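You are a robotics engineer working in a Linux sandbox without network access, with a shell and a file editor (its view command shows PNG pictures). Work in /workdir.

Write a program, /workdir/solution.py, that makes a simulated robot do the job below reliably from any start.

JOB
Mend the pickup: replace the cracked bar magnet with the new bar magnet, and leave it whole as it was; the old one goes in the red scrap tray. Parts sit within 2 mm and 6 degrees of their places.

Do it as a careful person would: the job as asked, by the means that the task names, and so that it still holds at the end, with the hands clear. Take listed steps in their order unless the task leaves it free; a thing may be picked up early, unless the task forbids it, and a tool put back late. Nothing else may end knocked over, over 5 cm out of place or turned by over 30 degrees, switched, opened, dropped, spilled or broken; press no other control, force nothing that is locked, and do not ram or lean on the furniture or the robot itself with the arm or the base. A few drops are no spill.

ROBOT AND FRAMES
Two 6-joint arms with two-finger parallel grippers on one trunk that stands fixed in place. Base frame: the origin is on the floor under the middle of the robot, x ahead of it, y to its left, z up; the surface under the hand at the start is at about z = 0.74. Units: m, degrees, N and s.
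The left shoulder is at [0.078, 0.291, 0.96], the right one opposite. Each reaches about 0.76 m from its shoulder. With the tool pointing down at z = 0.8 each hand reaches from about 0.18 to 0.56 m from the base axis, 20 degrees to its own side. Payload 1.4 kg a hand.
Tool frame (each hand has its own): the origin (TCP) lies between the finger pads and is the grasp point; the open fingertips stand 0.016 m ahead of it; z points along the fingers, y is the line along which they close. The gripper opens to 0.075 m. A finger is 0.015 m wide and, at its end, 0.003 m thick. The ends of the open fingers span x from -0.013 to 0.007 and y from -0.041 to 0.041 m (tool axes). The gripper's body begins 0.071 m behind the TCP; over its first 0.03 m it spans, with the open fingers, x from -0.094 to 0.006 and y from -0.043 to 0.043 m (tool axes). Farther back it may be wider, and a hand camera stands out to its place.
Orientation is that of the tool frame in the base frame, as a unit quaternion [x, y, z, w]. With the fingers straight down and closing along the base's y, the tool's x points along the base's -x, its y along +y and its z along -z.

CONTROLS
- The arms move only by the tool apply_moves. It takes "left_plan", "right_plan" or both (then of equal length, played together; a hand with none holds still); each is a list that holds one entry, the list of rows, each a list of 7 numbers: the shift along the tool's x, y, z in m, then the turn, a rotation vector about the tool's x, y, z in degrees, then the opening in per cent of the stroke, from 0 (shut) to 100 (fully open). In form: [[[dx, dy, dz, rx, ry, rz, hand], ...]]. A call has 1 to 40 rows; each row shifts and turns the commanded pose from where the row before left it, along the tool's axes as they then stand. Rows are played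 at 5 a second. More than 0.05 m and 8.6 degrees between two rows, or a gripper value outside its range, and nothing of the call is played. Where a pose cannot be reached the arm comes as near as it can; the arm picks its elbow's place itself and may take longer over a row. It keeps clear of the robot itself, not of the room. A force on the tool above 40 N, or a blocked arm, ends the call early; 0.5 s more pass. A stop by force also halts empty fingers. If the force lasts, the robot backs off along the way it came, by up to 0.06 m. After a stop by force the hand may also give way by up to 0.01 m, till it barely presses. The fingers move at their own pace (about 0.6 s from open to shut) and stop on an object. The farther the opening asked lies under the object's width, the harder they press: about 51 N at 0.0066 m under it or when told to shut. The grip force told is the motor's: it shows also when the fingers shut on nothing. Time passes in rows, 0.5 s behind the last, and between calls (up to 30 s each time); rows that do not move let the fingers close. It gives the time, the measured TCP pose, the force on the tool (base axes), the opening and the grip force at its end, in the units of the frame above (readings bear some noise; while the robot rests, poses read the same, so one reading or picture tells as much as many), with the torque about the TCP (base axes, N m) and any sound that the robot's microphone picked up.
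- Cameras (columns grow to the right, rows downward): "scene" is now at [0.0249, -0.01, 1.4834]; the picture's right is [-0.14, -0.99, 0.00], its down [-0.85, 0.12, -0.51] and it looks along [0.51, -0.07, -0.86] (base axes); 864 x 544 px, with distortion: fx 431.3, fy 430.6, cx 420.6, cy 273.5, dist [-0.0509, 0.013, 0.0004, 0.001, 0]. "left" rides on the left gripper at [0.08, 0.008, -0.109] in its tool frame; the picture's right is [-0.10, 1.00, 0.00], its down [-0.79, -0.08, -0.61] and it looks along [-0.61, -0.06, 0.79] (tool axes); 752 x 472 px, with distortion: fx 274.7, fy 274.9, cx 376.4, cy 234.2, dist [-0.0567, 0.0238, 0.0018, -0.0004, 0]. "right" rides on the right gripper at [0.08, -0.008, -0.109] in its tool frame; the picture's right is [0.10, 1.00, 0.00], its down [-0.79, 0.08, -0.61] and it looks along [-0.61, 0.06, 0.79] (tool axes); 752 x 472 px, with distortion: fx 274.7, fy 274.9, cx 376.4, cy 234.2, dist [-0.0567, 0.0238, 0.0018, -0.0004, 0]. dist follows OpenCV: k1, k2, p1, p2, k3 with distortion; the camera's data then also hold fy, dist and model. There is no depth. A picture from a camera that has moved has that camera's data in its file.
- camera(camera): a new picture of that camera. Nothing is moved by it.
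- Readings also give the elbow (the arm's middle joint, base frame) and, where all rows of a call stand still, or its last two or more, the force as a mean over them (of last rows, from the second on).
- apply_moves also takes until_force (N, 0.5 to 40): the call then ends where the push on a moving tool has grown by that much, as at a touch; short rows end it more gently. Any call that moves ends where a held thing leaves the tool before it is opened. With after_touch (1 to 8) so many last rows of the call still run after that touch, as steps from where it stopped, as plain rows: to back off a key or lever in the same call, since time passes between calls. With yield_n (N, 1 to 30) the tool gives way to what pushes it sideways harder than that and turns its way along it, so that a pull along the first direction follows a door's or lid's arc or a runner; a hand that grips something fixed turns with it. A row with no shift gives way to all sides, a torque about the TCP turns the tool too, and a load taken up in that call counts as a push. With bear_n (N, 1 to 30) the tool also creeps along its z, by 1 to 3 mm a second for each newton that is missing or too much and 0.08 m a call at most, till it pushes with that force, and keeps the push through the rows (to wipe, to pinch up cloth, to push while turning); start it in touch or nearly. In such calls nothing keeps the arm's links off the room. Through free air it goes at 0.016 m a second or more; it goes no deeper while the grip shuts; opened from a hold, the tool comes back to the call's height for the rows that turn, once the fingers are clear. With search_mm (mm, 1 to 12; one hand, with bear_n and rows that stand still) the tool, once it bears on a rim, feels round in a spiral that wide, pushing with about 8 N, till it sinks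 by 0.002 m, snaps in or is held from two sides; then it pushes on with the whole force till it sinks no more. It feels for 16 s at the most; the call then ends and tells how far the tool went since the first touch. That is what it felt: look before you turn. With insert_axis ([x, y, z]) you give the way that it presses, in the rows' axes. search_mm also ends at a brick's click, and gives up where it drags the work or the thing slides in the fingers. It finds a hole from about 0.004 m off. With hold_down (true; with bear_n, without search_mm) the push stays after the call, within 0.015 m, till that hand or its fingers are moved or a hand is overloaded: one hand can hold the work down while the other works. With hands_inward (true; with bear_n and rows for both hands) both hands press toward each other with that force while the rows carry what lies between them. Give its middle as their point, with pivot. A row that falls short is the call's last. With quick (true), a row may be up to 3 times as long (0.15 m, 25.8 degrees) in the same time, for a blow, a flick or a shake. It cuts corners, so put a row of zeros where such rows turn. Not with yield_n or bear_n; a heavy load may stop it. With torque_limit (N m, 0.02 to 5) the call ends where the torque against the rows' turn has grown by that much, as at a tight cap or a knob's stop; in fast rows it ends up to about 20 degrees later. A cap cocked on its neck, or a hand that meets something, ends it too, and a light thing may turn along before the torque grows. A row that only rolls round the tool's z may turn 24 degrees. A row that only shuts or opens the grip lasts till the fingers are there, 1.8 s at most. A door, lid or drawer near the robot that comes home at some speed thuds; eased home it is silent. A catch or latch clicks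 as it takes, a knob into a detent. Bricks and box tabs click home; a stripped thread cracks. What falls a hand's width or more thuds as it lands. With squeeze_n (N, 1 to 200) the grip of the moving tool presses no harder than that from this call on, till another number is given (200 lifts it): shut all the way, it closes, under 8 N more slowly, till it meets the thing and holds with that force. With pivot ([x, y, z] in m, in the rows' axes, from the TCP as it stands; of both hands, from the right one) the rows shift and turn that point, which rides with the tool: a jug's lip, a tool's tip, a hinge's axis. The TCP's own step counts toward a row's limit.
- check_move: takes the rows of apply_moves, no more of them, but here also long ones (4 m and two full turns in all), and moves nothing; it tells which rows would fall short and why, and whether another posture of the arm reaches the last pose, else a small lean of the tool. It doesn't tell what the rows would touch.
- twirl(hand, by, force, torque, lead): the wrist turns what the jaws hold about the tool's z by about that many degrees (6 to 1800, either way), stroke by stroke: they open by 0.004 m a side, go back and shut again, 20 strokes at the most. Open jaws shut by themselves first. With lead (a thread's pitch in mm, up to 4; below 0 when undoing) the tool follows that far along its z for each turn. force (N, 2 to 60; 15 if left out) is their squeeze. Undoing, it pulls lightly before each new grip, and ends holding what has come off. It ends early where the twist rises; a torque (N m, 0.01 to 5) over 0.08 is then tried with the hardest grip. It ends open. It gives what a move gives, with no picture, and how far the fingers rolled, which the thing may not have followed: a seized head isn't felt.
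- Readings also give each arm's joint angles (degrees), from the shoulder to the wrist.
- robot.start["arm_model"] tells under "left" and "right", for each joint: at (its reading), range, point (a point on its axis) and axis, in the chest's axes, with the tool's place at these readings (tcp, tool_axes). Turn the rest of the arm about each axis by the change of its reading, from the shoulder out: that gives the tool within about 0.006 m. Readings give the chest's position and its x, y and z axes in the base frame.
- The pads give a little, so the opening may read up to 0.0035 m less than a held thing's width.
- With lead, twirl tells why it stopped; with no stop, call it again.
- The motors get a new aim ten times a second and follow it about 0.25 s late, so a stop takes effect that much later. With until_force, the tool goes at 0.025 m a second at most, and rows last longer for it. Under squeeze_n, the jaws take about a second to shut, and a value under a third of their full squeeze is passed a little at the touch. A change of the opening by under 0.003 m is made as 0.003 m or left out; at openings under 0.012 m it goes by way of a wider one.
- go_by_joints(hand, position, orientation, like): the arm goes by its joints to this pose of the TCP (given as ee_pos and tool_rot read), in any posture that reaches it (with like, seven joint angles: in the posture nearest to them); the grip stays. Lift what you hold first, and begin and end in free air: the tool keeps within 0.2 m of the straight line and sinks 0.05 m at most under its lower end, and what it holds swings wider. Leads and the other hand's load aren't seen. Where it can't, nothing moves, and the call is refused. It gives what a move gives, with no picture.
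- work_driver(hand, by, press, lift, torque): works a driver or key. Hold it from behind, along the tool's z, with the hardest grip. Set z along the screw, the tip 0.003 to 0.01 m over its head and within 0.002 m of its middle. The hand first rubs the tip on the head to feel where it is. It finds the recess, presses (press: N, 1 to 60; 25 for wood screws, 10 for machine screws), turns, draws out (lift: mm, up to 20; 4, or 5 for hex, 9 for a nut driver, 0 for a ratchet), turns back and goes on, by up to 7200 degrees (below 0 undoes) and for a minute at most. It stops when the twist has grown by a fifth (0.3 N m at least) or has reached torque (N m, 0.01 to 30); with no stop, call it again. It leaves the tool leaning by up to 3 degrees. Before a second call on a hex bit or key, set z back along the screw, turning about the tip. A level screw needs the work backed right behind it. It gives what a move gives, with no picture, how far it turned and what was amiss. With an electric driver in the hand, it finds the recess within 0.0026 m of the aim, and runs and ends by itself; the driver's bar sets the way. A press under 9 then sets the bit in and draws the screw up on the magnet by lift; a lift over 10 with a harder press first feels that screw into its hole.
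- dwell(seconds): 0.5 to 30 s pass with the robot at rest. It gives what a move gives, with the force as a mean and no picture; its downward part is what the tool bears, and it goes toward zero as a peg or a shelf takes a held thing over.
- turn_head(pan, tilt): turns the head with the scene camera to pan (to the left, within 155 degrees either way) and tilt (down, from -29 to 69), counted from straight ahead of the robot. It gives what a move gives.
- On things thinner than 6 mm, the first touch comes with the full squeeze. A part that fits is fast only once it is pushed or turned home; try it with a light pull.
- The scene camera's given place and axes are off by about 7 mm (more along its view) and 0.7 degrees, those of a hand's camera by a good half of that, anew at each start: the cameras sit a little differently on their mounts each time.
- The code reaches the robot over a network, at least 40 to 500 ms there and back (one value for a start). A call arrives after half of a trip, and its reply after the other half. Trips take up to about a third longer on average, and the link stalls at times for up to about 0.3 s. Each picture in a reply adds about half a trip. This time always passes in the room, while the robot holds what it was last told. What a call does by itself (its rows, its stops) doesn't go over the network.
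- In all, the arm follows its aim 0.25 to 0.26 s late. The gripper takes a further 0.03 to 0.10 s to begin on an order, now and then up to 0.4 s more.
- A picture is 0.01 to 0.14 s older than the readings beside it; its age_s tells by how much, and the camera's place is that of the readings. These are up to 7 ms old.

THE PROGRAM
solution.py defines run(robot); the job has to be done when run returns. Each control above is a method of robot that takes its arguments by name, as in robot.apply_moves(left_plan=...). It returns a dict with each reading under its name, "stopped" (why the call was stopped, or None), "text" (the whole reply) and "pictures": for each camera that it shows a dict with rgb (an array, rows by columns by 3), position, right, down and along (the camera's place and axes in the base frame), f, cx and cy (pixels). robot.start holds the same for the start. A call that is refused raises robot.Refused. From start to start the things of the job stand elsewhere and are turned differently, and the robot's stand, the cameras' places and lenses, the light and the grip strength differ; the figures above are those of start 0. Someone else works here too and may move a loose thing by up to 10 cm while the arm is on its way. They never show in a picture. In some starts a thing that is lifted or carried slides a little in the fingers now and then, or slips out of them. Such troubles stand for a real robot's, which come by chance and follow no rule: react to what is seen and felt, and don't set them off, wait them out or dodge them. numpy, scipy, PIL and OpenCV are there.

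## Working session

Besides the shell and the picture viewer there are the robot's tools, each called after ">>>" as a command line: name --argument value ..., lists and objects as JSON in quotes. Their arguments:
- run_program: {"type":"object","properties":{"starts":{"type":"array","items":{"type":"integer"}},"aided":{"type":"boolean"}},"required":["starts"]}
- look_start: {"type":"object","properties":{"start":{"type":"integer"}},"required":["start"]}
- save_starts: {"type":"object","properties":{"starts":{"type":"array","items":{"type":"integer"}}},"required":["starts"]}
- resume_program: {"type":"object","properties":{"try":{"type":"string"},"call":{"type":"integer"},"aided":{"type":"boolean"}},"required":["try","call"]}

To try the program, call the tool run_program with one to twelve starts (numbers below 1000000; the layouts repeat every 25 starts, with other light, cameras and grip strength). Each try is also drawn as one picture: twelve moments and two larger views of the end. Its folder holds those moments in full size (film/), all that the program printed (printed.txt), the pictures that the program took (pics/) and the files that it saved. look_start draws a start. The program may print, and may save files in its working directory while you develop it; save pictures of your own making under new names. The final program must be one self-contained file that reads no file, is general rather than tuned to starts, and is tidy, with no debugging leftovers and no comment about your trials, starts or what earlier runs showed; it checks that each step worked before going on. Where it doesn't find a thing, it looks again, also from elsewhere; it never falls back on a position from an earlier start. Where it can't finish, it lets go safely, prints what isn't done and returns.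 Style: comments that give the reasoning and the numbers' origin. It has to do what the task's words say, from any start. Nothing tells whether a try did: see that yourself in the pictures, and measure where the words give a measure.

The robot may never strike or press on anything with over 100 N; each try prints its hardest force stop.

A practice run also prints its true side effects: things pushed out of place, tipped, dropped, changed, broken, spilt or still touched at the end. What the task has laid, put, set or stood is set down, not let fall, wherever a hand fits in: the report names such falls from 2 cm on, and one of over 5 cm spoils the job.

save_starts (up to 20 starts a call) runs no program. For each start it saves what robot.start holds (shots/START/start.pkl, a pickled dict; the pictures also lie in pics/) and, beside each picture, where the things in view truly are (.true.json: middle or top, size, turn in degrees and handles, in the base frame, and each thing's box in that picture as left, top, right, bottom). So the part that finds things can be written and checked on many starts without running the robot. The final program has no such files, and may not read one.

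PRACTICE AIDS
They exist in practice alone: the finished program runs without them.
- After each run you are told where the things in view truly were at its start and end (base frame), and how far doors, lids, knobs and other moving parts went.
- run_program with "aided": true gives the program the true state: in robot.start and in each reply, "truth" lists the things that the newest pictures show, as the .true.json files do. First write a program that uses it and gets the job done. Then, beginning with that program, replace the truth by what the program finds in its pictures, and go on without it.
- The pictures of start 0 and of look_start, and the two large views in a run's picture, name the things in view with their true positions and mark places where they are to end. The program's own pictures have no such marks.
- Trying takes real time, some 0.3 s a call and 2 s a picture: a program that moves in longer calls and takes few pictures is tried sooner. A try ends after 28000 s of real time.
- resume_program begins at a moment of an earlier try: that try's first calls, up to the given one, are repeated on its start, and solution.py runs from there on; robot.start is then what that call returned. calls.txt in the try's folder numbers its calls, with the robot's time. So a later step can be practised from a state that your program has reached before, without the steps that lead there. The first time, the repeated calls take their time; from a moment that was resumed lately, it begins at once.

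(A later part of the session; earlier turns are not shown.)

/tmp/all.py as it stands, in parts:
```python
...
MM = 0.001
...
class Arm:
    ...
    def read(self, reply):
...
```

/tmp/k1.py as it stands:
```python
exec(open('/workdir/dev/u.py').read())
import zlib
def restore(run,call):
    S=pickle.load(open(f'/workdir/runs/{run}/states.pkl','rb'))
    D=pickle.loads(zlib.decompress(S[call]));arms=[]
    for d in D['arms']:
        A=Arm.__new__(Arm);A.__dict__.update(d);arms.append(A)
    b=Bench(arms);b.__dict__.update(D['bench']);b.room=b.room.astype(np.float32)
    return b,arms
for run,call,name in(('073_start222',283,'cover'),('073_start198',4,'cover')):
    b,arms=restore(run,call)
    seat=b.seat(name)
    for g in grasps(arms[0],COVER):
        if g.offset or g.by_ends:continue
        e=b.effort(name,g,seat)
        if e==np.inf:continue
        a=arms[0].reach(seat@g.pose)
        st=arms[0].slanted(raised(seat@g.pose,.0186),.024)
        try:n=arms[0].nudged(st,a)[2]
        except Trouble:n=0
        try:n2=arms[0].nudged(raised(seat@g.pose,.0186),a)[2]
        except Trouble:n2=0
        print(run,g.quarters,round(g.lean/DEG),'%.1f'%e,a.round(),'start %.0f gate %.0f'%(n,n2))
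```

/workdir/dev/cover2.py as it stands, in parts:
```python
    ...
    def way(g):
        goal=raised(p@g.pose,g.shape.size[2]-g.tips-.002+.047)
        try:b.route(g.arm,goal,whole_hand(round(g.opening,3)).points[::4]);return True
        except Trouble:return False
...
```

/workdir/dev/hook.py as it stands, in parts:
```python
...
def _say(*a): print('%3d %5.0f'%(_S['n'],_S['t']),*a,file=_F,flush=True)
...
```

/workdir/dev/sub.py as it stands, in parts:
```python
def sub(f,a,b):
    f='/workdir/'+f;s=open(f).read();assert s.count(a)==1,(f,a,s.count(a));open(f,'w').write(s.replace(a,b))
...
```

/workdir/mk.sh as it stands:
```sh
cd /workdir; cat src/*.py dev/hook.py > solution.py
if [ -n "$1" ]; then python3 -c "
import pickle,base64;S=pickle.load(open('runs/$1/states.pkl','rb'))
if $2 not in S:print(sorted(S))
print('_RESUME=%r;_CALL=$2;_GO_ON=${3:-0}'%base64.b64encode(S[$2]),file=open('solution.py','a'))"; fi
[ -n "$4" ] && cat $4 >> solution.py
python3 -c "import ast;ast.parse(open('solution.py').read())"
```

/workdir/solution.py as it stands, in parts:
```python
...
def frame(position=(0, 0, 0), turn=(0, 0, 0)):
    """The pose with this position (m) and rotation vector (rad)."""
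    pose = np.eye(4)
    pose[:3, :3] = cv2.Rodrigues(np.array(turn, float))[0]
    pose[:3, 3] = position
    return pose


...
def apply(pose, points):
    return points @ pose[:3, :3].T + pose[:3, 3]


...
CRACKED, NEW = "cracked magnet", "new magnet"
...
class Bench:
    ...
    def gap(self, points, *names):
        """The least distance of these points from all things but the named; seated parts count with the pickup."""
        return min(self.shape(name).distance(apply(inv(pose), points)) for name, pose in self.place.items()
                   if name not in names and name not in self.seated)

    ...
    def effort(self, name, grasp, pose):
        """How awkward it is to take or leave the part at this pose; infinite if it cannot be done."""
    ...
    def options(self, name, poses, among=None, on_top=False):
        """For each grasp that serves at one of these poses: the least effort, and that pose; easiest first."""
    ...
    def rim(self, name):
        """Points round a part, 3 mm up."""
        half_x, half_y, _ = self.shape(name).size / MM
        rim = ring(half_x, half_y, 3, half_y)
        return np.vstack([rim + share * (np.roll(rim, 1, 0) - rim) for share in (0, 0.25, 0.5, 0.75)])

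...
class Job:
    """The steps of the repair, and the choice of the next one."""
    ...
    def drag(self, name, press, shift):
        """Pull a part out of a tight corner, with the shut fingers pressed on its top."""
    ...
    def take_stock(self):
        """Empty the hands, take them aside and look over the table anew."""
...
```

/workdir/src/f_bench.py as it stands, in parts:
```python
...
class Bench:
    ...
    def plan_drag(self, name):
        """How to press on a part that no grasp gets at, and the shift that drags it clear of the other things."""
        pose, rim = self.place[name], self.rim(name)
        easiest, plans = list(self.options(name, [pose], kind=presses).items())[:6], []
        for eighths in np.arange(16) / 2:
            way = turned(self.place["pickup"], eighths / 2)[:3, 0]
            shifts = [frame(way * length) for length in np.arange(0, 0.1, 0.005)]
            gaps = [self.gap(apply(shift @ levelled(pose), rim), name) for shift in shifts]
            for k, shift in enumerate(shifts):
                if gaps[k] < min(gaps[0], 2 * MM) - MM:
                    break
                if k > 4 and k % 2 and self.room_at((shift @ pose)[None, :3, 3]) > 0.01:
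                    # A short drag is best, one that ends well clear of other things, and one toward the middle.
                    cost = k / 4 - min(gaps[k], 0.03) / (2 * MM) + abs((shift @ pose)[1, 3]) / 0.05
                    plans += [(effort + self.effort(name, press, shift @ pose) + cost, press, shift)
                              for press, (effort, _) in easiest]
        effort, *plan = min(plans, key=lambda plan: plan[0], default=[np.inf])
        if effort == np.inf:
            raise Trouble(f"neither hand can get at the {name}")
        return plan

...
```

```bash
cd /workdir && cat src/d_arm.py; sed -n 1,60p src/a_geom.py
```

```text
# ---------------------------------------------------------------- one arm

WRIST = np.array([-44, 0, -166]) * MM  # where the last two joints' axes meet, in the tool frame


def tool_pose(position, yaw, lean):
    """The tool pointing down, its camera toward the robot at yaw 0, leaning toward the camera by lean."""
    return frame(position, (0, 0, yaw)) @ frame(turn=(0, np.pi - lean, 0))


class Arm:
    """Moves one arm smoothly, making up for its joints' friction, and looks through its camera."""

    # Half of each joint's dead band and play (degrees): so far its aim must lead before the tool follows.
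    BAND = np.array([0.33, 0.95, 0.3, 0.2, 0.36, 0.32])
    # The least turn of each joint that is worth carrying its aim across that band.
    LEAST = np.array([0.05, 0.15, 0.15, 0.15, 0.15, 0.15])
    ELBOW_UP = np.array([0.0, 20, 90, 60, 90, 0])  # the posture that the arm works in
    STRAIGHTEST = 28  # degrees of the elbow; with less, the hand sags by centimetres

    def __init__(self, robot, hand):
        self.robot, self.hand = robot, hand
        start = robot.start
        model = start["arm_model"][hand]
        self.used = [k for k, axis in enumerate(model["axis"]) if norm(axis) > 0.5]  # of seven, one is a blank
        chest = np.array(start["chest axes"]).T
        self.model_angles, self.limits = (np.array(model[key])[self.used] for key in ("at", "range"))
        self.limits[2, 0] = self.STRAIGHTEST
        self.pivots = np.array(model["point"])[self.used] @ chest.T + start["chest position"]
        self.axes = np.array(model["axis"])[self.used] @ chest.T
        self.axes /= norm(self.axes, axis=1)[:, None]
        self.model_tool = frame(chest @ model["tcp"] + start["chest position"],
                                Rotation.from_matrix(chest @ np.array(model["tool_axes"]).T).as_rotvec())
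        self.error = np.eye(4)  # shift, and turn about the TCP, from the read pose to the seen one
        self.read(start)
        self.aim = self.angles.copy()  # the joint angles of the commanded pose
        self.lag = np.zeros(6)  # by how much the aim leads the joints in free air
        self.slack = np.zeros(6)  # where each joint stands in its dead band, from -1 to 1
        self.grip = 100.0
        self.mount = inv(self.reading) @ Picture(start["pictures"][hand]).pose
        self.mount_match = 0.0
        self.find_mount(start["pictures"][hand])

    def find_mount(self, data):
        """The camera sits some millimetres off its given place; the fingers in its picture tell where."""
        picture = Picture(data, self.mount)
        seen, match = picture.locate(fingers(self.opening), np.eye(4), spread(4, 4, 4, 0.4, 0.4, 0.4), 45)
        if match > self.mount_match:
            self.mount, self.mount_match = inv(seen) @ self.mount, match

    def forward(self, angles):
        """The tool's pose at these joint angles, and its Jacobian (per radian)."""
        moved, pivots, axes = np.eye(4), [], []
        for axis, pivot, angle in zip(self.axes, self.pivots, (angles - self.model_angles) * DEG):
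            pivots.append(apply(moved, pivot))
            axes.append(moved[:3, :3] @ axis)
            turn = frame(turn=axis * angle)
            turn[:3, 3] = pivot - turn[:3, :3] @ pivot
            moved = moved @ turn
        pose = moved @ self.model_tool
        return pose, np.r_[np.cross(axes, pose[:3, 3] - pivots).T, np.transpose(axes)]

    def solve(self, reading, angles):
        """Joint angles near the given ones at which the tool reads so; None if out of reach."""
        for _ in range(30):
            pose, jacobian = self.forward(angles)
            miss = np.r_[reading[:3, 3] - pose[:3, 3], twist(reading @ inv(pose))[3:]]
            if norm(miss) < 2e-5:
                return angles
            step = np.linalg.solve(jacobian.T @ jacobian + 1e-6 * np.eye(6), jacobian.T @ miss)
            angles = np.clip(angles + step / max(1, np.abs(step).max() / 0.4) / DEG, *self.limits.T)
        return None

    def reach(self, pose, angles=ELBOW_UP):
        """Joint angles near the given ones for this true pose; None if out of reach."""
        reading = self.corrected(pose, -1)
        if norm(apply(reading, WRIST) - self.pivots[0]) > 0.62:  # more than the arm's links add up to
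            return None
        return self.solve(reading, angles)

    def reach_toward(self, pose, angles=ELBOW_UP):
        """The same, but where the arm would be too stretched, for a pose up to 5 cm nearer to the shoulder."""
        inward = (self.pivots[0] - pose[:3, 3]) * (1, 1, 0)
        for distance in np.arange(0, 0.05, 0.002):
            found = self.reach(frame(distance * inward / norm(inward)) @ pose, angles)
            if found is not None and found[2] > self.STRAIGHTEST + 4:
                return found
        return None

    def motor(self, angles):
        """The pose of the wrist's motor in the tool frame; it stays behind as the tool rolls."""
        return frame((WRIST[0], 0, 0), (0, 0, -angles[5] * DEG * (self.axes[5] @ self.model_tool[:3, 2])))

    def corrected(self, pose, sign=1):
        """A read pose as it truly is, or with sign -1 a true pose as it will read."""
        error = self.error if sign > 0 else frame(*-twist(self.error).reshape(2, 3))
        result = error @ pose
        result[:3, 3] = pose[:3, 3] + error[:3, 3]
        return result

    @property
    def pose(self):
        return self.corrected(self.reading)

    def learn_pose(self, pose, reading=None):
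        """The tool was seen to be at this pose, at its present reading or at an earlier one."""
        reading = self.reading if reading is None else reading
        self.error = pose @ inv(reading)
        self.error[:3, 3] = pose[:3, 3] - reading[:3, 3]

    def read(self, reply):
        self.reply = reply
        self.opening, self.push = reply[self.hand + "_opening"], reply[self.hand + "_wrist_force"][2]
        self.reading = frame(reply[self.hand + "_ee_pos"],
                             Rotation.from_quat(reply[self.hand + "_tool_rot"]).as_rotvec())
        rounded = np.array(reply[self.hand + "_joint angles"])[self.used]
        exact = self.solve(self.reading, rounded)
        self.angles = rounded if exact is None else exact

    def play(self, aims, **options):
        """Play one row for each of these aims."""
        poses = [self.forward(angles)[0] for angles in [self.aim, *aims]]
        rows = [[*(twist(inv(a) @ b) / (1, 1, 1, DEG, DEG, DEG)).tolist(), self.grip]
                for a, b in zip(poses, poses[1:])]
        if norm(rows[0][:3]) > 0.045 or norm(rows[0][3:6]) > 8:  # too long a row: the hand was held far back
            self.play(np.linspace(self.aim, aims[0], 20))
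            return self.play(aims, **options)
        self.read(self.robot.apply_moves(**{self.hand + "_plan": [rows]}, **options))
        self.aim = aims[-1].copy()
        if self.reply["stopped"] or "out of reach" in self.reply["text"]:
            self.aim = self.angles + self.lag  # the robot has given up the rest of the command
            raise Trouble(f"the {self.hand} arm stopped: {self.reply['stopped'] or 'out of reach'}")

    def follow(self, waypoints, contact=False):
        """Go along these joint angles, easing in and out, since an abrupt stop leaves the arm swinging.

        With contact, what the arm falls short by is put down to a touch and not to its own sag."""
        path = np.array([self.angles, *waypoints])
        poses = [self.forward(angles)[0] for angles in path]
        steps = np.array([twist(inv(a) @ b) for a, b in zip(poses, poses[1:])])
        rows = np.max([norm(steps[:, :3], axis=1) / 0.018, norm(steps[:, 3:], axis=1) / (4 * DEG),
                       np.abs(np.diff(path, axis=0)).max(1) / 4], axis=0)
        marks = np.r_[0, np.cumsum(rows + 1e-6)]
        if marks[-1] > 45:  # too much for the 40 rows of one call
            self.follow(waypoints[:len(waypoints) // 2], contact)
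            return self.follow(waypoints[len(waypoints) // 2:], contact)
        count = int(np.clip(marks[-1] + 5, 5, 38))
        eased = marks[-1] * (1 - np.cos(np.pi * np.arange(count + 1) / count)) / 2
        track = np.array([np.interp(eased, marks, column) for column in path.T]).T
        before, slack, aims = self.angles, self.slack, []
        for a, b in zip(track, track[1:]):
            slack = np.clip(slack + np.clip(2 * (b - a) / self.LEAST, -1, 1), -1, 1)
            aims.append(b + self.lag + (slack - self.slack) * self.BAND)
        self.play(aims + aims[-1:] * 2)
        if track[-1, 2] < 40:  # with the elbow nearly straight, the arm swings on for a second or two
            self.play(aims[-1:] * 8)
        lag = aims[-1] - track[-1] if contact else self.aim - self.angles
        within = np.clip(self.slack + (lag - self.lag) / self.BAND, -1, 1)
        moved = self.angles - before
        self.slack = np.where((np.abs(track - before).max(0) > 1) | contact, slack,
                              np.where(np.abs(moved) > 0.12, np.sign(moved), within))
        self.lag = lag

    def line(self, start, goal, angles):
        """Joint angles along the way between two true poses, as straight as the reach allows; or None."""
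        turn = twist(inv(start) @ goal)[3:]
        count = 1 + int(max(norm(goal[:3, 3] - start[:3, 3]) / 0.01, norm(turn) / (10 * DEG)))
        way = []
        for share in np.arange(1, count + 1) / count:
            pose = start @ frame(turn=turn * share)
            pose[:3, 3] += share * (goal[:3, 3] - start[:3, 3])
            angles = self.reach_toward(pose, angles)
            if angles is None:
                return None
            way.append(angles)
        return way

    def move(self, goal, contact=False):
        way = self.line(self.pose, goal, self.angles)
        if way is None:
            raise Trouble(f"the {self.hand} arm does not reach {goal[:3, 3].round(3)}")
        self.follow(way, contact)

    def nudged(self, goal, angles):
        """Joint angles for the goal's place and heading, with the two stickiest joints left where they are."""
        goal, angles, wanted, free = self.corrected(goal, -1), angles.copy(), [0, 1, 2, 5], [0, 2, 3, 5]
        # With the hand nearly in line with the forearm, the other joints cannot do without them.
        if abs(np.linalg.det(self.forward(angles)[1][wanted][:, free])) < 0.005:
            wanted = free = list(range(6))
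        for _ in range(4):
            pose, jacobian = self.forward(angles)
            miss = np.r_[goal[:3, 3] - pose[:3, 3], twist(goal @ inv(pose))[3:]]
            angles[free] += np.linalg.solve(jacobian[wanted][:, free], miss[wanted]) / DEG
        if angles[2] < self.STRAIGHTEST:
            raise Trouble(f"the {self.hand} arm would be too stretched")
        return angles

    def nudge(self, goal, contact=False):
        """A small step, which is the more exact for letting the tool tilt a little."""
        angles = self.nudged(goal, self.angles)
        self.follow([np.where(np.abs(angles - self.angles) < self.LEAST, self.angles, angles)], contact)

    def poise(self, goal, start):
        """Go to the start pose, but with the sticky joints set for the goal, so that nudges get there."""
        angles = self.reach(goal)
        if angles is None:
            raise Trouble(f"the {self.hand} arm does not reach {goal[:3, 3].round(3)}")
        self.follow([self.nudged(start, angles)])

    def slanted(self, pose, height):
        """The pose so high up the best way down to it, which slants toward the shoulder.

        Elbow and wrist stray together by some millimetres, but along this line, so it decides only when
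        the tool gets there and not where."""
        out = pose[:2, 3] - self.pivots[0, :2]
        return frame(height * np.r_[0.45 * out / norm(out), 1]) @ pose

    def sink(self, goal, entry, depth):
        """Go down, at most by depth past the goal, until something bears the hand; returns whether it does.

        The way slants until it is past the height entry over the goal."""
        free = self.push
        for aim in np.arange(entry - 5 * MM, -depth - 12 * MM, -4.5 * MM):
            before = self.pose[2, 3] - goal[2, 3]
            inside = before < entry - 1.5 * MM
            self.nudge(raised(goal, aim) if inside else self.slanted(raised(goal, entry), aim - entry), contact=True)
            height, pressed = self.pose[2, 3] - goal[2, 3], self.push - free
            # In free air the force wavers by 2 N and the hand stays up to 4 mm behind its aim. A leaning wrist
            # folds rather than press much harder, so the two are added up. A stretched arm may stick for a whole
            # step, so short of the goal it takes more to be believed.
            held_back = pressed + (height - aim) / MM > (7 if height < 3 * MM else 12)
            if pressed > 5.5 or (before - height < 2 * MM and held_back):
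                return True
            if height < -depth:
                break
        return False

    def bear(self, force, **options):
        """Let the robot push straight down with this force (N) for 4 s; returns what it tells, sounds included."""
        with suppress(Trouble):  # with the joints' friction, a hard push may read as the limit of 40 N
            self.play([self.aim] * 20, bear_n=force, insert_axis=(-self.reading[2, :3]).tolist(), **options)
        self.aim = self.angles + self.lag  # once the push is taken off again, its own aim is back here
        return self.reply["text"]

    def relax(self):
        """Take the pressure off in steps of 3 mm, but only as far as the hand stays down with what it holds."""
        height, free = self.reading[2, 3], self.angles + self.lag
        sunk = (self.forward(free)[0] - self.forward(self.aim)[0])[2, 3]
        aims = np.linspace(self.aim, free, 2 + int(max(0, sunk) / (3 * MM)))
        for before, aim in zip(aims, aims[1:]):
            self.play([aim] * 3)
            if self.reading[2, 3] > height + 1.5 * MM:
                return self.play([before] * 3)

    def set_opening(self, opening, **options):
        self.grip = float(np.clip(100 * opening / 0.075, 0, 100))
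        self.play([self.aim], **options)

    def look(self):
        """A picture from the hand's camera, in which the fingers are known to be in the way."""
        picture = Picture(self.robot.camera(camera=self.hand)["pictures"][self.hand], self.pose @ self.mount)
        picture.in_front = [(fingers(self.opening), self.pose, 0.8 * MM)]
        return picture


"""Mend the pickup: swap its cracked bar magnet for the new one, and put it together again.

The head's camera maps the table. The cover, the bobbin and the cracked magnet then come off in turn, and the
new magnet, the bobbin and the cover go on. The motors tell a hand's pose only to some millimetres and degrees,
so each hand is steered by its own camera: a known shape is fitted to the edges in the picture, which gives
the hand's true pose against that thing.

Every step is checked by the grip's width, by touch, by sound or by a look. After any trouble the hands are
emptied, the table is surveyed anew, and the next move is chosen from what then lies where.
"""
from collections import Counter
from contextlib import suppress
from functools import cache
from itertools import islice

import cv2
import numpy as np
from numpy.linalg import inv, norm
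from scipy.spatial import ConvexHull
from scipy.spatial.transform import Rotation

MM = 0.001
DEG = np.pi / 180
ENDS = (1, -1)
TABLE = 0.74  # height of the table top, from the task


class Trouble(Exception):
    """A step did not work out; the text says what was seen."""


MISHAPS = Trouble, ValueError, LookupError  # also a picture or a posture that the sums cannot cope with


# ---------------------------------------------------------------- poses (4 x 4 matrices)

def frame(position=(0, 0, 0), turn=(0, 0, 0)):
    """The pose with this position (m) and rotation vector (rad)."""
    pose = np.eye(4)
    pose[:3, :3] = cv2.Rodrigues(np.array(turn, float))[0]
    pose[:3, 3] = position
    return pose


def twist(pose):
    """Position and rotation vector of a pose, as six numbers."""
    return np.r_[pose[:3, 3], Rotation.from_matrix(pose[:3, :3]).as_rotvec()]


def apply(pose, points):
    return points @ pose[:3, :3].T + pose[:3, 3]


def heading(pose):
    """The direction of a thing's long (x) axis, seen from above."""
    return np.arctan2(pose[1, 0], pose[0, 0])


def flat(x, y, yaw, z=TABLE):
    """The pose of a thing that lies level."""
```

```bash
cd /workdir && cat dev/sub.py && python3 - <<'E'
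exec(open('dev/sub.py').read())
sub(F,'''                    # A short drag is best, one that ends well clear of other things, and one toward the middle.
                    cost = k / 4 - min(gaps[k], 0.03) / (2 * MM) + abs((shift @ pose)[1, 3]) / 0.05
''','''                    # A short drag is best, and one that ends well clear of other things, toward the middle, and
                    # not much beyond the pickup, behind which the sill is in the wrist's way.
                    x, y = (shift @ pose)[:2, 3]
                    beyond = max(0, x - self.place["pickup"][0, 3] - 0.04)
                    cost = k / 4 - min(gaps[k], 0.03) / (2 * MM) + abs(y) / 0.05 + beyond / (5 * MM)
''')
E
cat src/*.py > /tmp/all.py; cat dev/cover.py | head -30
(python3 dev/cover2.py 0 12 > /tmp/c0.txt 2>&1 & python3 dev/cover2.py 1 12 > /tmp/c1.txt 2>&1; wait); cat /tmp/c0.txt /tmp/c1.txt
```

```text
def sub(f,a,b):
    f='/workdir/'+f;s=open(f).read();assert s.count(a)==1,(f,a,s.count(a));open(f,'w').write(s.replace(a,b))
A,B,C,D,E,F,G=['src/'+n for n in 'a_geom.py b_shapes.py c_pic.py d_arm.py e_survey.py f_bench.py g_job.py'.split()]
# cover.py half n: can a moved part be got at?
exec(open('/tmp/k1.py').read().split("for run,call")[0])
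import re,time
half,N=int(sys.argv[1]),int(sys.argv[2]);name={'n':NEW,'b':'bobbin','c':'cover'}[sys.argv[3] if len(sys.argv)>3 else 'n']
runs={}
for d in sorted(glob.glob('/workdir/runs/0[79]*_start*')):
    if int(os.path.basename(d)[:3])<74 or int(os.path.basename(d)[:3]) in(77,79,80) or not os.path.exists(d+'/states.pkl'):continue
    m=re.search(r'^\s*(\d+)\s+\d+ TRANSFER %s -> pickup'%name,open(d+'/log.txt').read(),re.M)
    if m:runs[int(d.split('start')[1])%25]=(os.path.basename(d),int(m[1]))
print(len(runs),'layouts',flush=True)
out=[]
for k in sorted(runs)[half::2]:
    b,arms=restore(*runs[k]);rng=np.random.default_rng(k)
    for a in arms:
        a.angles=a.reach(Job.aside(a));a.reading=a.forward(a.angles)[0]
    p0=b.place[name].copy();n=0
    for _ in range(200):
        r,t=rng.uniform(.05,.1),rng.uniform(0,2*np.pi);p=frame((r*np.cos(t),r*np.sin(t),0))@p0
        rim=apply(p,b.rim(name))
        if b.gap(rim,name)<.004 or (rim[:,0].min()<b.place['pickup'][0,3]-.175):continue
        b.place[name]=p;n+=1;t0=time.time()
        def way(g):
            goal=raised(p@g.pose,g.shape.size[2]-g.tips-.002+.047)
            try:b.route(g.arm,goal,whole_hand(round(g.opening,3)).points[::4]);return True
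            except Trouble:return False
        pl=b.plan(name,'pickup');res=''
        if pl: res='ok' if way(pl[0]) else 'NOROUTE'
        if res!='ok':
            try:pr,sh=b.plan_drag(name);res+=' drag' if way(pr) else ' DRAGNOROUTE'
            except Trouble:res+=' NODRAG'
24 layouts
9 615 -12 rel 119  NODRAG =>  drag right lean 45 roll 0 q [ 33.00  72.00  48.00  25.00 118.00  34.00] by [-95.00  -0.00] then plan 13s
9 609 61 rel 113 NOROUTE DRAGNOROUTE => ok 5s
9 640 23 rel 144  NODRAG =>  drag right lean 45 roll -1 q [ 32.00  69.00  65.00   3.00  87.00 -91.00] by [-95.00  -0.00] then plan 8s
17 650 26 rel 158  NODRAG =>  NODRAG 0s
17 653 39 rel 161  NODRAG =>  NODRAG 0s
17 608 -34 rel 116  NODRAG =>  drag right lean 45 roll -1 q [ 36.00  70.00  59.00  15.00 116.00 -54.00] by [-46.00  46.00] then plan 6s
16 447 141 rel -50  drag =>  drag left lean 10 roll 0 q [ 22.00  44.00  93.00  41.00  76.00 -72.00] by [ -0.00 -75.00] then plan 2s
22 629 -42 rel 86  drag =>  drag left lean 45 roll 1 q [ 36.00  74.00  51.00  15.00 102.00 -76.00] by [-51.00 -21.00] then plan 5s
22 635 -54 rel 92  NODRAG =>  drag right lean 45 roll -1 q [ 29.00  61.00  80.00  -8.00  92.00 -93.00] by [-51.00 -21.00] then plan 4s
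18 570 -50 rel 79 NOROUTE => ok 5s
24 layouts
9 622 -14 rel 126  NODRAG =>  drag right lean 50 roll -1 q [ 39.00  79.00  44.00  20.00 124.00 -53.00] by [-95.00  -0.00] then plan 12s
9 562 -65 rel 66  NODRAG =>  drag right lean 45 roll -1 q [ 37.00  60.00  81.00   7.00 121.00 -52.00] by [-51.00  21.00] then plan 8s
9 621 -17 rel 125  NODRAG =>  drag right lean 50 roll -1 q [ 38.00  78.00  47.00  19.00 124.00 -53.00] by [-95.00  -0.00] then plan 8s
17 618 17 rel 126  NODRAG =>  drag right lean 55 roll -1 q [ 41.00  80.00  45.00  12.00 125.00 -54.00] by [-95.00   0.00] then plan 7s
17 602 -70 rel 110  NODRAG =>  drag right lean 50 roll -1 q [ 34.00  63.00  77.00  -2.00 118.00 -58.00] by [-21.00  51.00] then NONE 2s
17 631 14 rel 139  NODRAG =>  drag right lean 55 roll -1 q [ 40.00  83.00  38.00  16.00 125.00 -55.00] by [-95.00   0.00] then plan 6s
22 601 -146 rel 58  drag =>  drag right lean 45 roll -1 q [ 31.00  61.00  80.00   2.00 123.00 -57.00] by [-14.00  32.00] then plan 5s
22 612 -102 rel 69  NODRAG =>  drag right lean 45 roll -1 q [ 26.00  54.00  96.00 -16.00  89.00 -96.00] by [-32.00  32.00] then plan 8s
22 639 -74 rel 96  drag =>  drag right lean 45 roll -1 q [ 27.00  60.00  83.00  -9.00  91.00 -95.00] by [-55.00  -0.00] then plan 7s
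```

```bash
cd /workdir && cp -r src /tmp/src_v20 && sh mk.sh && cat dev/hook.py | head -70; cat sm.sh
```

```text
# ======== development hook
import pickle as _pk, traceback as _tb, time as _time
_F=open('log.txt','w');_FITS=[];_TR={};_S=dict(n=0,t=0,pic=None)
def _v(x): return ' '.join('%5.1f'%v for v in x)
def _md(M): return _v(twist(M)/spread(1,1,1,1,1,1))
def _say(*a): print('%3d %5.0f'%(_S['n'],_S['t']),*a,file=_F,flush=True)
def _nm(sh):
    for n,s in [*THINGS.items(),*((n.split()[-1]+('','/side','/down')[k],p) for n,v in PARTS.items() for k,p in enumerate(v)),('heldcover',HELD_COVER),('heldbob',BOBBIN.close),('tray',TRAY_OUTLINE),('board',BARE_BOARD)]:
        if s is sh: return n
    return 'P%d'%{15:0,16:1,17:2,24:3}.get(len(sh.pieces),9) if abs(sh.size[0]-.07)<1e-4 else 'fingers'
class _Robot:
    def __init__(s,r): s.r=r;s.start=r.start;s.Refused=r.Refused
    def __getattr__(s,k):
        f=getattr(s.r,k)
        def g(**kw):
            try:o=f(**kw)
            except s.Refused as e:_S['n']+=1;_say('TROUBLE REFUSED',k,str(e)[:200]);print(_S['n'],'REFUSED');raise
            _S['n']+=1;_S['t']=o.get('t',_S['t'])
            if k=='camera' and kw['camera']!='scene' and 'last' in _S:
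                h=kw['camera'];L=_S['last'];d=1000*(np.subtract(o['pictures'][h]['position'],L[h+'_ee_pos'])-Rotation.from_quat(L[h+'_tool_rot']).apply((.08,.008 if h=='left' else -.008,-.109)))
                if norm(d)>3.5:_say('      DRIFT',_v(d),'angles',_v(L[h+'_joint angles']))
            if 'left_ee_pos' in o:_S['last']=o
            if k=='camera':_S['pic']='%03d_%s'%(_S['n'],kw['camera'])
            if k=='camera' and o.get('truth'):
                T=o['truth'];T=T['things'] if isinstance(T,dict) else T
                _S['truth']={t['name']:t for t in T if 'centre' in t};_TR[_S['n']]=_S['truth']
            for l in o['text'].split('\n'):
                if l.startswith('heard') or 'leant' in l or 'reach' in l or 'short' in l:_say('   ',l)
            if o.get('stopped'):_say('    STOP',o['stopped'],o['left_ee_pos'],o['right_ee_pos'])
            return o
        return g
def _true(name):
    t=_S.get('truth',{}).get({NEW:'new bar magnet',CRACKED:'cracked bar magnet','bobbin':'wound bobbin','cover':'pickup cover'}[name])
    if not t:return ''
    return 'TRUE %.1f %.1f z %.1f yaw %.1f tilt %.1f'%(*np.multiply(t['centre'],1000)-(0,0,740),t['yaw'],t['tilt'])
_loc=Picture.locate
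def _locate(s,shape,expected,doubt,*a):
    r=_loc(s,shape,expected,doubt,*a)
    if s.size[0]<800 and _S.get('quiet')!=1:
        _say('      see %-7s %.2f'%(_nm(shape),r[1]),_md(inv(expected)@r[0]))
    _FITS.append((_S['pic'],_nm(shape),expected,r[0],r[1],s.pose,[(x.pieces,p,m) for x,p,m in s.in_front],shape.pieces if _nm(shape)=='fingers' else None))
    return r
Picture.locate=_locate
def _wrap(cls,k,show):
    f=getattr(cls,k)
    def g(s,*a,**kw):
        t=show(s,*a,**kw)
        if t:_say(t)
        return f(s,*a,**kw)
    setattr(cls,k,g)
def _after(cls,k,show):
    f=getattr(cls,k)
    def g(s,*a,**kw):
        r=f(s,*a,**kw);_say(show(s,r,*a,**kw));return r
    setattr(cls,k,g)
def _mv(k):
    f=getattr(Arm,k)
    def g(s,goal,*a,**kw):
        p=s.pose;n=_S.get('mv',0);f(s,goal,*a,**kw);q=s.pose
        if _S.get('mv',0)!=n:return
        _S['mv']=n+1
        _say('    %-5s'%k,_v(1000*(goal-p)[:3,3]),'|',_v(twist(goal@inv(p))[3:]/DEG),' left',_v(1000*(goal-q)[:3,3]),'|',_v(twist(goal@inv(q))[3:]/DEG),' F',_v(s.reply[s.hand+'_wrist_force']))
    setattr(Arm,k,g)
_mv('move');_mv('nudge')
_rx=Arm.relax
def _relax(A):
    z=A.reading[2,3];sunk=(A.forward(A.angles+A.lag)[0]-A.forward(A.aim)[0])[2,3];o=[];F=A.push
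    def pl(*a,**k):Arm.play(A,*a,**k);o.append(1000*(A.reading[2,3]-z))
# sm.sh run-number : one block per start
for d in $(ls -d runs/$1_* | sort -t t -k3 -n); do echo "== $d"; grep -a 'PICK\|LANDED\|heard\|TROUBLE\|Error' $d/log.txt | python3 -c "
import sys,re
o=''
for l in sys.stdin:
    w=l.split()
    if 'PICK' in l:o+=' |%s %s %s'%(w[0],w[3][:3],'r' if ' right ' in l else '')
    elif 'LANDED' in l:o+=' [%s,%s,%s]'%tuple(w[3:6])
    elif 'heard' in l:o+=' '+w[-1].upper()
    else:o+=' !'+w[0]
print(o)"; done
```

>>> run_program --starts '[343,340]'

```text
start 343: the program ran to its end; ended at 603 s after 288 calls; force stops 0; side effects: none; picture: runs/092_start343/film.png
truly, at the start (base frame, m): new bar magnet middle [0.503, 0.016, 0.743], turned -116.0 degrees; wound bobbin middle [0.495, 0.13, 0.782], turned -90.0 degrees; pickup cover middle [0.495, 0.13, 0.779], turned -90.0 degrees; red scrap tray top [0.505, -0.16, 0.744], turned -90.0 degrees; magnet rest middle [0.425, -0.04, 0.744], turned -90.0 degrees; red scrap tray middle [0.505, -0.16, 0.752], turned -90.0 degrees
truly, at the end (base frame, m): wound bobbin middle [0.496, 0.13, 0.782], turned -90.0 degrees; pickup cover middle [0.495, 0.13, 0.779], turned -90.0 degrees; cracked bar magnet middle [0.507, -0.159, 0.747], turned 1.0 degrees; red scrap tray top [0.505, -0.16, 0.744], turned -90.0 degrees; red scrap tray middle [0.505, -0.16, 0.752], turned -90.0 degrees
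Done: the new magnet is in the pickup, and the cracked one is in the scrap tray.

start 340: the program ran to its end; ended at 437 s after 245 calls; force stops 0; side effects: none; picture: runs/092_start340/film.png
truly, at the start (base frame, m): new bar magnet middle [0.464, 0.058, 0.743], turned -39.0 degrees; wound bobbin middle [0.545, 0.13, 0.782], turned -90.0 degrees; pickup cover middle [0.545, 0.13, 0.779], turned -90.0 degrees; red scrap tray top [0.555, -0.16, 0.744], turned -90.0 degrees; magnet rest middle [0.475, -0.04, 0.744], turned -90.0 degrees; red scrap tray middle [0.555, -0.16, 0.752], turned -90.0 degrees
truly, at the end (base frame, m): wound bobbin middle [0.545, 0.13, 0.782], turned -90.0 degrees; pickup cover middle [0.545, 0.13, 0.779], turned -89.0 degrees; cracked bar magnet middle [0.559, -0.159, 0.747], turned 1.0 degrees; red scrap tray top [0.555, -0.16, 0.744], turned -90.0 degrees; red scrap tray middle [0.555, -0.16, 0.752], turned -90.0 degrees
Done: the new magnet is in the pickup, and the cracked one is in the scrap tray.
```

```bash
cd /workdir && sh sm.sh 092; grep -a 'TRANSFER\|TROUBLE\|DRAG\|PICK' runs/092_start343/log.txt; cat dev/fake.py; sed -n 70,140p dev/hook.py
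```

```text
== runs/092_start340
 |4 cov  POP |36 bob  |64 cra  |91 cra r |125 new  [0.5,-0.4,-0.2] |162 bob  [0.3,0.8,-0.1] |199 cov  [0.1,0.2,0.9] SNAP
== runs/092_start343
 |4 cov  POP |36 bob  |65 cra  |95 cra r |129 new r |158 new  [0.7,0.0,0.1] |196 bob  [-0.3,-0.0,0.1] |240 cov  [0.1,0.1,0.8] SNAP
  4    10 TRANSFER cover -> table
  4    10 PICK cover left lean 10 ends False off 0 way 0 at 491.9 129.0 768.0  -0.0  -0.0 -90.4
 36    84 TRANSFER bobbin -> table
 36    84 PICK bobbin left lean 10 ends False off 0 way 0 at 491.9 129.0 776.0  -0.0  -0.0 -90.4
 65   137 TRANSFER cracked magnet -> tray
 65   137 PICK cracked magnet left lean 10 ends False off 0 way 0 at 491.9 129.0 769.5  -0.0  -0.0 -90.4
 95   204 TRANSFER cracked magnet -> tray
 95   204 PICK cracked magnet right lean 30 ends False off 0 way 0 at 380.1  31.0 740.0   0.0   0.0   0.0
129   284 TRANSFER new magnet -> pickup
129   284 PICK new magnet right lean 20 ends False off 0 way 0 at 498.5  16.4 740.0  -0.0  -0.0 -116.2
158   353 TRANSFER new magnet -> pickup
158   353 PICK new magnet left lean 10 ends False off 0 way 0 at 375.4  58.7 740.0   0.0   0.0 135.0
196   428 TRANSFER bobbin -> pickup
196   428 PICK bobbin left lean 10 ends False off 0 way 0 at 385.3 201.6 740.0  -0.0  -0.0 -90.5
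240   503 TRANSFER cover -> pickup
240   503 PICK cover left lean 10 ends False off 0 way 0 at 406.1 321.6 740.0  -0.0  -0.0 -90.8

# ---- dev: drop the held part on the way (open the fingers), as a stand-in for a slip
_FK=dict(n=0,at=None,d=None,rng=None,J=None,seen=set())
_pick0=Job.pick
def _pick1(J,name,grasp):
    _FK['at']=None;_pick0(J,name,grasp)
    if _FK['rng'] is None:_FK['rng']=np.random.default_rng(int(abs(J.robot.start['left_ee_pos'][0]*1e4+J.robot.start['pictures']['scene']['f']*1e3))+_SEED)
    key=(name,J.bench.over('pickup',J.bench.place[name]))
    if key not in _FK['seen'] and _FK['rng'].random()<_PROB(*key):
        _FK.update(at=grasp.arm.reading[:2,3].copy(),d=_FK['rng'].uniform(*_DIST),J=J)
    _FK['seen'].add(key)
Job.pick=_pick1
_play0=Arm.play
def _play1(A,aims,**kw):
    if _FK['at'] is not None and _FK['J'].held and not kw:
        far=[k for k,q in enumerate(aims) if norm(A.forward(q)[0][:2,3]-_FK['at'])>_FK['d']]
        if far:
            k=far[0];aims=aims[:k+2];_FK['at']=None;name,g,_=_FK['J'].held
            poses=[A.forward(q)[0] for q in [A.aim,*aims]]
            rows=[[*(twist(inv(a)@b)/(1,1,1,DEG,DEG,DEG)).tolist(),A.grip if i<k-1 else (g.width+.008)/.075*100] for i,(a,b) in enumerate(zip(poses,poses[1:]))]
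            A.read(A.robot.apply_moves(**{A.hand+'_plan':[rows+[[0]*6+[rows[-1][6]]]*2+[[0]*7]*3]}));A.aim=aims[-1].copy()
            _say('FAKE SLIP',name,'%.0f'%(1000*_FK['d']));_FK['n']+=1
            raise Trouble('the held thing left the tool (fake)')
    _play0(A,aims,**kw)
Arm.play=_play1
_SEED=0;_PROB=lambda name,seated:1.0*seated;_DIST=(.02,.08)
    def pl(*a,**k):Arm.play(A,*a,**k);o.append(1000*(A.reading[2,3]-z))
    A.play=pl
    try:_rx(A)
    finally:del A.play
    import sys
    _say('    RELAX',sys._getframe(1).f_code.co_name,'sunk %.1f F %.1f -> %.1f rise'%(1000*sunk,F,A.push),_v(o),'elbow %.0f'%A.angles[2])
Arm.relax=_relax
_sh=Job.see_held
def _see_held(J,arm,*a):
    h=J.held[2];q=_S.get('quiet');_S['quiet']=1
    try:r=_sh(J,arm,*a)
    finally:_S['quiet']=q
    if np.abs(twist(inv(h)@J.held[2])/spread(.6,.6,.6,1.5,1.5,1.5)).max()>1:_say('      SLID',_md(inv(h)@J.held[2]),'%.2f'%_FITS[-1][4],_true(J.held[0]))
    return r
Job.see_held=_see_held
_wrap(Job,'pick',lambda s,n,g:f'PICK {n} {g.arm.hand} lean {g.lean/DEG:.0f} ends {g.by_ends} off {g.offset/MM:.0f} way {s.bench.way[n]} at {_md(s.bench.place[n])}')
_wrap(Job,'lay_down',lambda s,g:f'LAY {_md(g)}')
_wrap(Job,'insert',lambda s,g:'INSERT')
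_wrap(Job,'travel',lambda s,a,g:f'  travel {a.hand} err {_md(a.error)}')
_sg=Job.sight
def _sight(J,arm,p,n,d):
    import sys
    _sg(J,arm,p,n,d)
    f=sys._getframe(1)
    if f.f_code.co_name=='lower_into' and J.held:_say(f'  LANDED {_md(inv(f.f_locals["seat"])@arm.pose@J.held[2])} {_true(J.held[0])}')
Job.sight=_sight
def _quiet(cls,k):
    f=getattr(cls,k)
    def g(*a):
        q=_S.get('quiet');_S['quiet']=1
        try:return f(*a)
        finally:_S['quiet']=q
    setattr(cls,k,g)
_quiet(Job,'make_out');_quiet(Job,'seen_in_seat')
_after(Job,'make_out',lambda s,R,p,n:(lambda r:f'MADE OUT {n} merit {r[0]:.2f} way {r[1]} {_md(r[2])} {_true(n)}')(max(R,key=lambda g:g[0],default=(0,0,np.eye(4)))))
_after(Job,'seen_in_seat',lambda s,r,p,n:f'  in seat {n} {r:.2f}')
_wrap(Job,'drag',lambda s,n,g,sh:f'DRAG {n} {g.arm.hand} lean {g.lean/DEG:.0f} by {_md(sh)}')
_wrap(Job,'lean_over',lambda s,a,g:'LEAN OVER')
_wrap(Job,'inspect',lambda s,n:f'INSPECT {n} {_md(s.bench.place[n])}')
_wrap(Job,'transfer',lambda s,n,t:f'TRANSFER {n} -> {t}')
_st=Job.steer
def _steer(arm,look,goal,entry,aside):
    o=[];_S['g']=goal
    def lk():
        q=_S.get('quiet');_S['quiet']=1
        try:g=look()
        finally:_S['quiet']=q
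        gate=raised(g,entry);h=arm.pose[2,3]-gate[2,3];d=(arm.pose-arm.slanted(gate,h))[:2,3]/MM;u=g[:2,3]-arm.pivots[0,:2];u/=norm(u)
        o.append('%.1f %.1f h%.0f y%.1f'%(d@u,u[0]*d[1]-u[1]*d[0],h/MM,twist(arm.pose@inv(g))[5]/DEG));_S['g']=g;return g
    try:return _st(arm,lk,goal,entry,aside)
    finally:_say('  steer',' | '.join(o),' m%.2f'%_FITS[-1][4],'tilt',_v(twist(arm.pose@inv(_S['g']))[3:5]/DEG),'elbow %.0f'%arm.angles[2])
Job.steer=staticmethod(_steer)
_after(Job,'survey',lambda s,r:'ODD '+'; '.join(n+' '+_true(n) for n in (NEW,CRACKED,'bobbin','cover') if _true(n) and not _true(n).endswith('tilt 0.0')))
_after(Job,'survey',lambda s,r:'SURVEY '+'; '.join('%s %.0f %.0f %.0f'%(n,*1000*p[:2,3],heading(p)/DEG) for n,p in s.bench.place.items()))
_after(Arm,'set_opening',lambda s,r,o,**k:'  grip %.1f -> %.1f'%(1000*o,1000*s.opening))
_ti=Trouble.__init__
def _tinit(s,*a): _ti(s,*a);_say('TROUBLE',*a);print(_S['n'],str(a[0])[:30],str(a[0])[55:75])
Trouble.__init__=_tinit
def _enc(J,x):
    if isinstance(x,Grasp):return ('G',J.arms.index(x.arm),[(n,k) for n,v in PARTS.items() for k,p in enumerate(v) if p is x.shape][0],(x.quarters,x.lean,x.offset))
    if isinstance(x,tuple):return ('T',*[_enc(J,v) for v in x])
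    return x
def _dec(J,x):
    if isinstance(x,tuple):return (Grasp(J.arms[x[1]],PARTS[x[2][0]][x[2][1]],*x[3]) if isinstance(x[3],tuple) else grasps(J.arms[x[1]],PARTS[x[2][0]][x[2][1]])[x[3]]) if x[0]=='G' else tuple(_dec(J,v) for v in x[1:])
    return x
_ST={}
def _saver(k):
    f=getattr(Job,k)
    def g(J,*a):
        _ST.setdefault(_S['n'],_pk.dumps(dict(fn=k,args=_enc(J,a),job={n:_enc(J,v) for n,v in J.__dict__.items() if n not in('robot','arms','bench')},arms=[{n:v for n,v in A.__dict__.items() if n not in('robot','reply')} for A in J.arms],bench={n:(v.astype(np.float16) if n=='room' and v is not None else v) for n,v in J.bench.__dict__.items() if n not in('arms','failures')})))
        return f(J,*a)
```

```bash
cd /workdir && sed -n 140,175p dev/hook.py; cat > dev/pushback.py <<'E'

# ---- dev: shove the new magnet toward the sill first, to try the drag
_begin0=Job.begin
def _begin1(J):
    _begin0(J);b=J.bench;pk=b.place['pickup'][:2,3]
    for rnd in range(3):
        pose=b.place[NEW];best=None
        for dy in np.arange(-.08,.081,.01):
            to=np.array([pk[0]+_REL,pose[1,3]+dy]);d=to-pose[:2,3]
            sh=frame((*d,0))
            if min(b.gap(apply(frame((*(d*s),0))@pose,b.rim(NEW)),NEW) for s in np.linspace(.2,1,9))<.004:continue
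            for pr,(e,_) in list(b.options(NEW,[pose],kind=presses).items()):
                c=e+b.effort(NEW,pr,sh@pose)+abs(dy)*50+abs(to[1]-_Y)*200
                if c<np.inf and (best is None or c<best[0]):best=c,pr,sh
        if best is None:print('no push');break
        _say('PUSHBACK',best[0]);J.drag(NEW,*best[1:]);J.take_stock();J.unsure.clear()
        print('pushed to',b.place[NEW][:2,3].round(3),'rel',(b.place[NEW][0,3]-pk[0]).round(3))
        if b.place[NEW][0,3]-pk[0]>_REL-.012:break
    J.in_vain[NEW]=[]
Job.begin=_begin1
_REL=.11;_Y=0
E
sh mk.sh; cat dev/pushback.py >> solution.py
```

```text
        return f(J,*a)
    setattr(Job,k,g)
for _k in('transfer','insert','lay_down','take_stock','inspect'):_saver(_k)
def _restore(robot):
    import base64,zlib
    D=_pk.loads(zlib.decompress(base64.b64decode(_RESUME)));J=Job.__new__(Job);J.robot=robot;J.arms=[]
    for d in D['arms']:
        A=Arm.__new__(Arm);A.__dict__.update(d);A.limits[2,0]=28;A.robot=robot;A.reply=robot.start;J.arms.append(A)
    J.bench=Bench(J.arms);J.bench.__dict__.update(D['bench']);J.bench.room=J.bench.room.astype(np.float32)
    J.__dict__.update({n:_dec(J,v) for n,v in D['job'].items()});_S['n']=_CALL
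    if not hasattr(J,'in_vain'):J.in_vain={n:[] for n in PARTS}
    if not hasattr(J,'backward'):J.backward=dict.fromkeys(PARTS,False)
    if not hasattr(J,'fitted'):J.fitted=set(J.bench.seated) if NEW in J.bench.seated else set()
    return J,D['fn'],_dec(J,D['args'])
def _resumed(robot):
    J,fn,a=_restore(robot)
    try:getattr(J,fn)(*a)
    except Trouble:
        if not _GO_ON:return
        Job.begin=Job.take_stock;return J.work()
    if _GO_ON:Job.begin=lambda s:0;J.work()
_RESUME=None;MISHAPS=(Trouble,)
_run=run
def run(robot):
    try: (_resumed if _RESUME else _run)(_Robot(robot))
    except Exception as e:
        _F.write(_tb.format_exc());print('EXC',repr(e))
    finally:
        _say('END cpu %.0f'%_time.process_time());_pk.dump(_FITS,open('fits.pkl','wb'));_F.close();_pk.dump(_TR,open('truth.pkl','wb'))
        import zlib;_pk.dump({k:zlib.compress(v) for k,v in _ST.items()},open('states.pkl','wb'))
```

>>> run_program --starts '[17,9,22]' --aided true

```text
start 17: the program ran to its end; ended at 898 s after 371 calls; force stops 0; side effects: none; picture: runs/093_start17/film.png
truly, at the start (base frame, m): new bar magnet middle [0.569, 0.017, 0.743], turned 85.0 degrees; wound bobbin middle [0.495, 0.18, 0.782], turned -90.0 degrees; pickup cover middle [0.495, 0.18, 0.779], turned -90.0 degrees; red scrap tray top [0.505, -0.11, 0.744], turned -90.0 degrees; magnet rest middle [0.425, 0.01, 0.744], turned -90.0 degrees; red scrap tray middle [0.505, -0.11, 0.752], turned -90.0 degrees; pickup leaflet middle [0.673, 0.283, 0.873], turned -90.0 degrees
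truly, at the end (base frame, m): wound bobbin middle [0.494, 0.18, 0.782], turned -90.0 degrees; pickup cover middle [0.495, 0.18, 0.779], turned -90.0 degrees; cracked bar magnet middle [0.51, -0.108, 0.747], turned 0.0 degrees; red scrap tray top [0.505, -0.11, 0.744], turned -90.0 degrees; red scrap tray middle [0.505, -0.11, 0.752], turned -90.0 degrees
pushed to [0.565 0.018] rel 0.08
pushed to [0.563 0.003] rel 0.078
pushed to [0.559 0.004] rel 0.073
Done: the new magnet is in the pickup, and the cracked one is in the scrap tray.

start 9: the program ran to its end; ended at 947 s after 401 calls; force stops 0; side effects: none; picture: runs/093_start9/film.png
truly, at the start (base frame, m): new bar magnet middle [0.54, 0.029, 0.743], turned 33.0 degrees; wound bobbin middle [0.495, 0.13, 0.782], turned -90.0 degrees; pickup cover middle [0.495, 0.13, 0.779], turned -90.0 degrees; red scrap tray top [0.505, -0.16, 0.744], turned -90.0 degrees; magnet rest middle [0.425, -0.04, 0.744], turned -90.0 degrees; red scrap tray middle [0.505, -0.16, 0.752], turned -90.0 degrees; pickup leaflet middle [0.684, 0.294, 0.873], turned -92.0 degrees
truly, at the end (base frame, m): wound bobbin middle [0.495, 0.13, 0.782], turned -90.0 degrees; pickup cover middle [0.495, 0.13, 0.779], turned -90.0 degrees; cracked bar magnet middle [0.506, -0.161, 0.747], turned 0.0 degrees; red scrap tray top [0.505, -0.164, 0.744], turned -90.0 degrees; red scrap tray middle [0.505, -0.164, 0.752], turned -90.0 degrees
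pushed to [0.602 0.028] rel 0.103
76 the left arm stopped: stopped  e held thing left th
227 the left hand does not see the 
Done: the new magnet is in the pickup, and the cracked one is in the scrap tray.

start 22: the program ran to its end; ended at 819 s after 367 calls; force stops 1, the hardest at 40 N; side effects: none; picture: runs/093_start22/film.png
truly, at the start (base frame, m): new bar magnet middle [0.555, -0.051, 0.743], turned -109.0 degrees; wound bobbin middle [0.545, 0.08, 0.782], turned -90.0 degrees; pickup cover middle [0.545, 0.08, 0.779], turned -90.0 degrees; red scrap tray top [0.486, -0.184, 0.744], turned -10.0 degrees; magnet rest middle [0.475, -0.09, 0.744], turned -90.0 degrees; red scrap tray middle [0.486, -0.184, 0.752], turned -10.0 degrees; pickup leaflet middle [0.698, 0.224, 0.873], turned -91.0 degrees
truly, at the end (base frame, m): wound bobbin middle [0.545, 0.079, 0.782], turned -90.0 degrees; pickup cover middle [0.545, 0.08, 0.779], turned -90.0 degrees; cracked bar magnet middle [0.488, -0.186, 0.747], turned 80.0 degrees; red scrap tray top [0.486, -0.184, 0.744], turned -10.0 degrees; red scrap tray middle [0.486, -0.184, 0.752], turned -10.0 degrees; magnet rest middle [0.475, -0.09, 0.744], turned -90.0 degrees
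17 the right arm stopped: stopped the force on the too
Done: the new magnet is in the pickup, and the cracked one is in the scrap tray.
```

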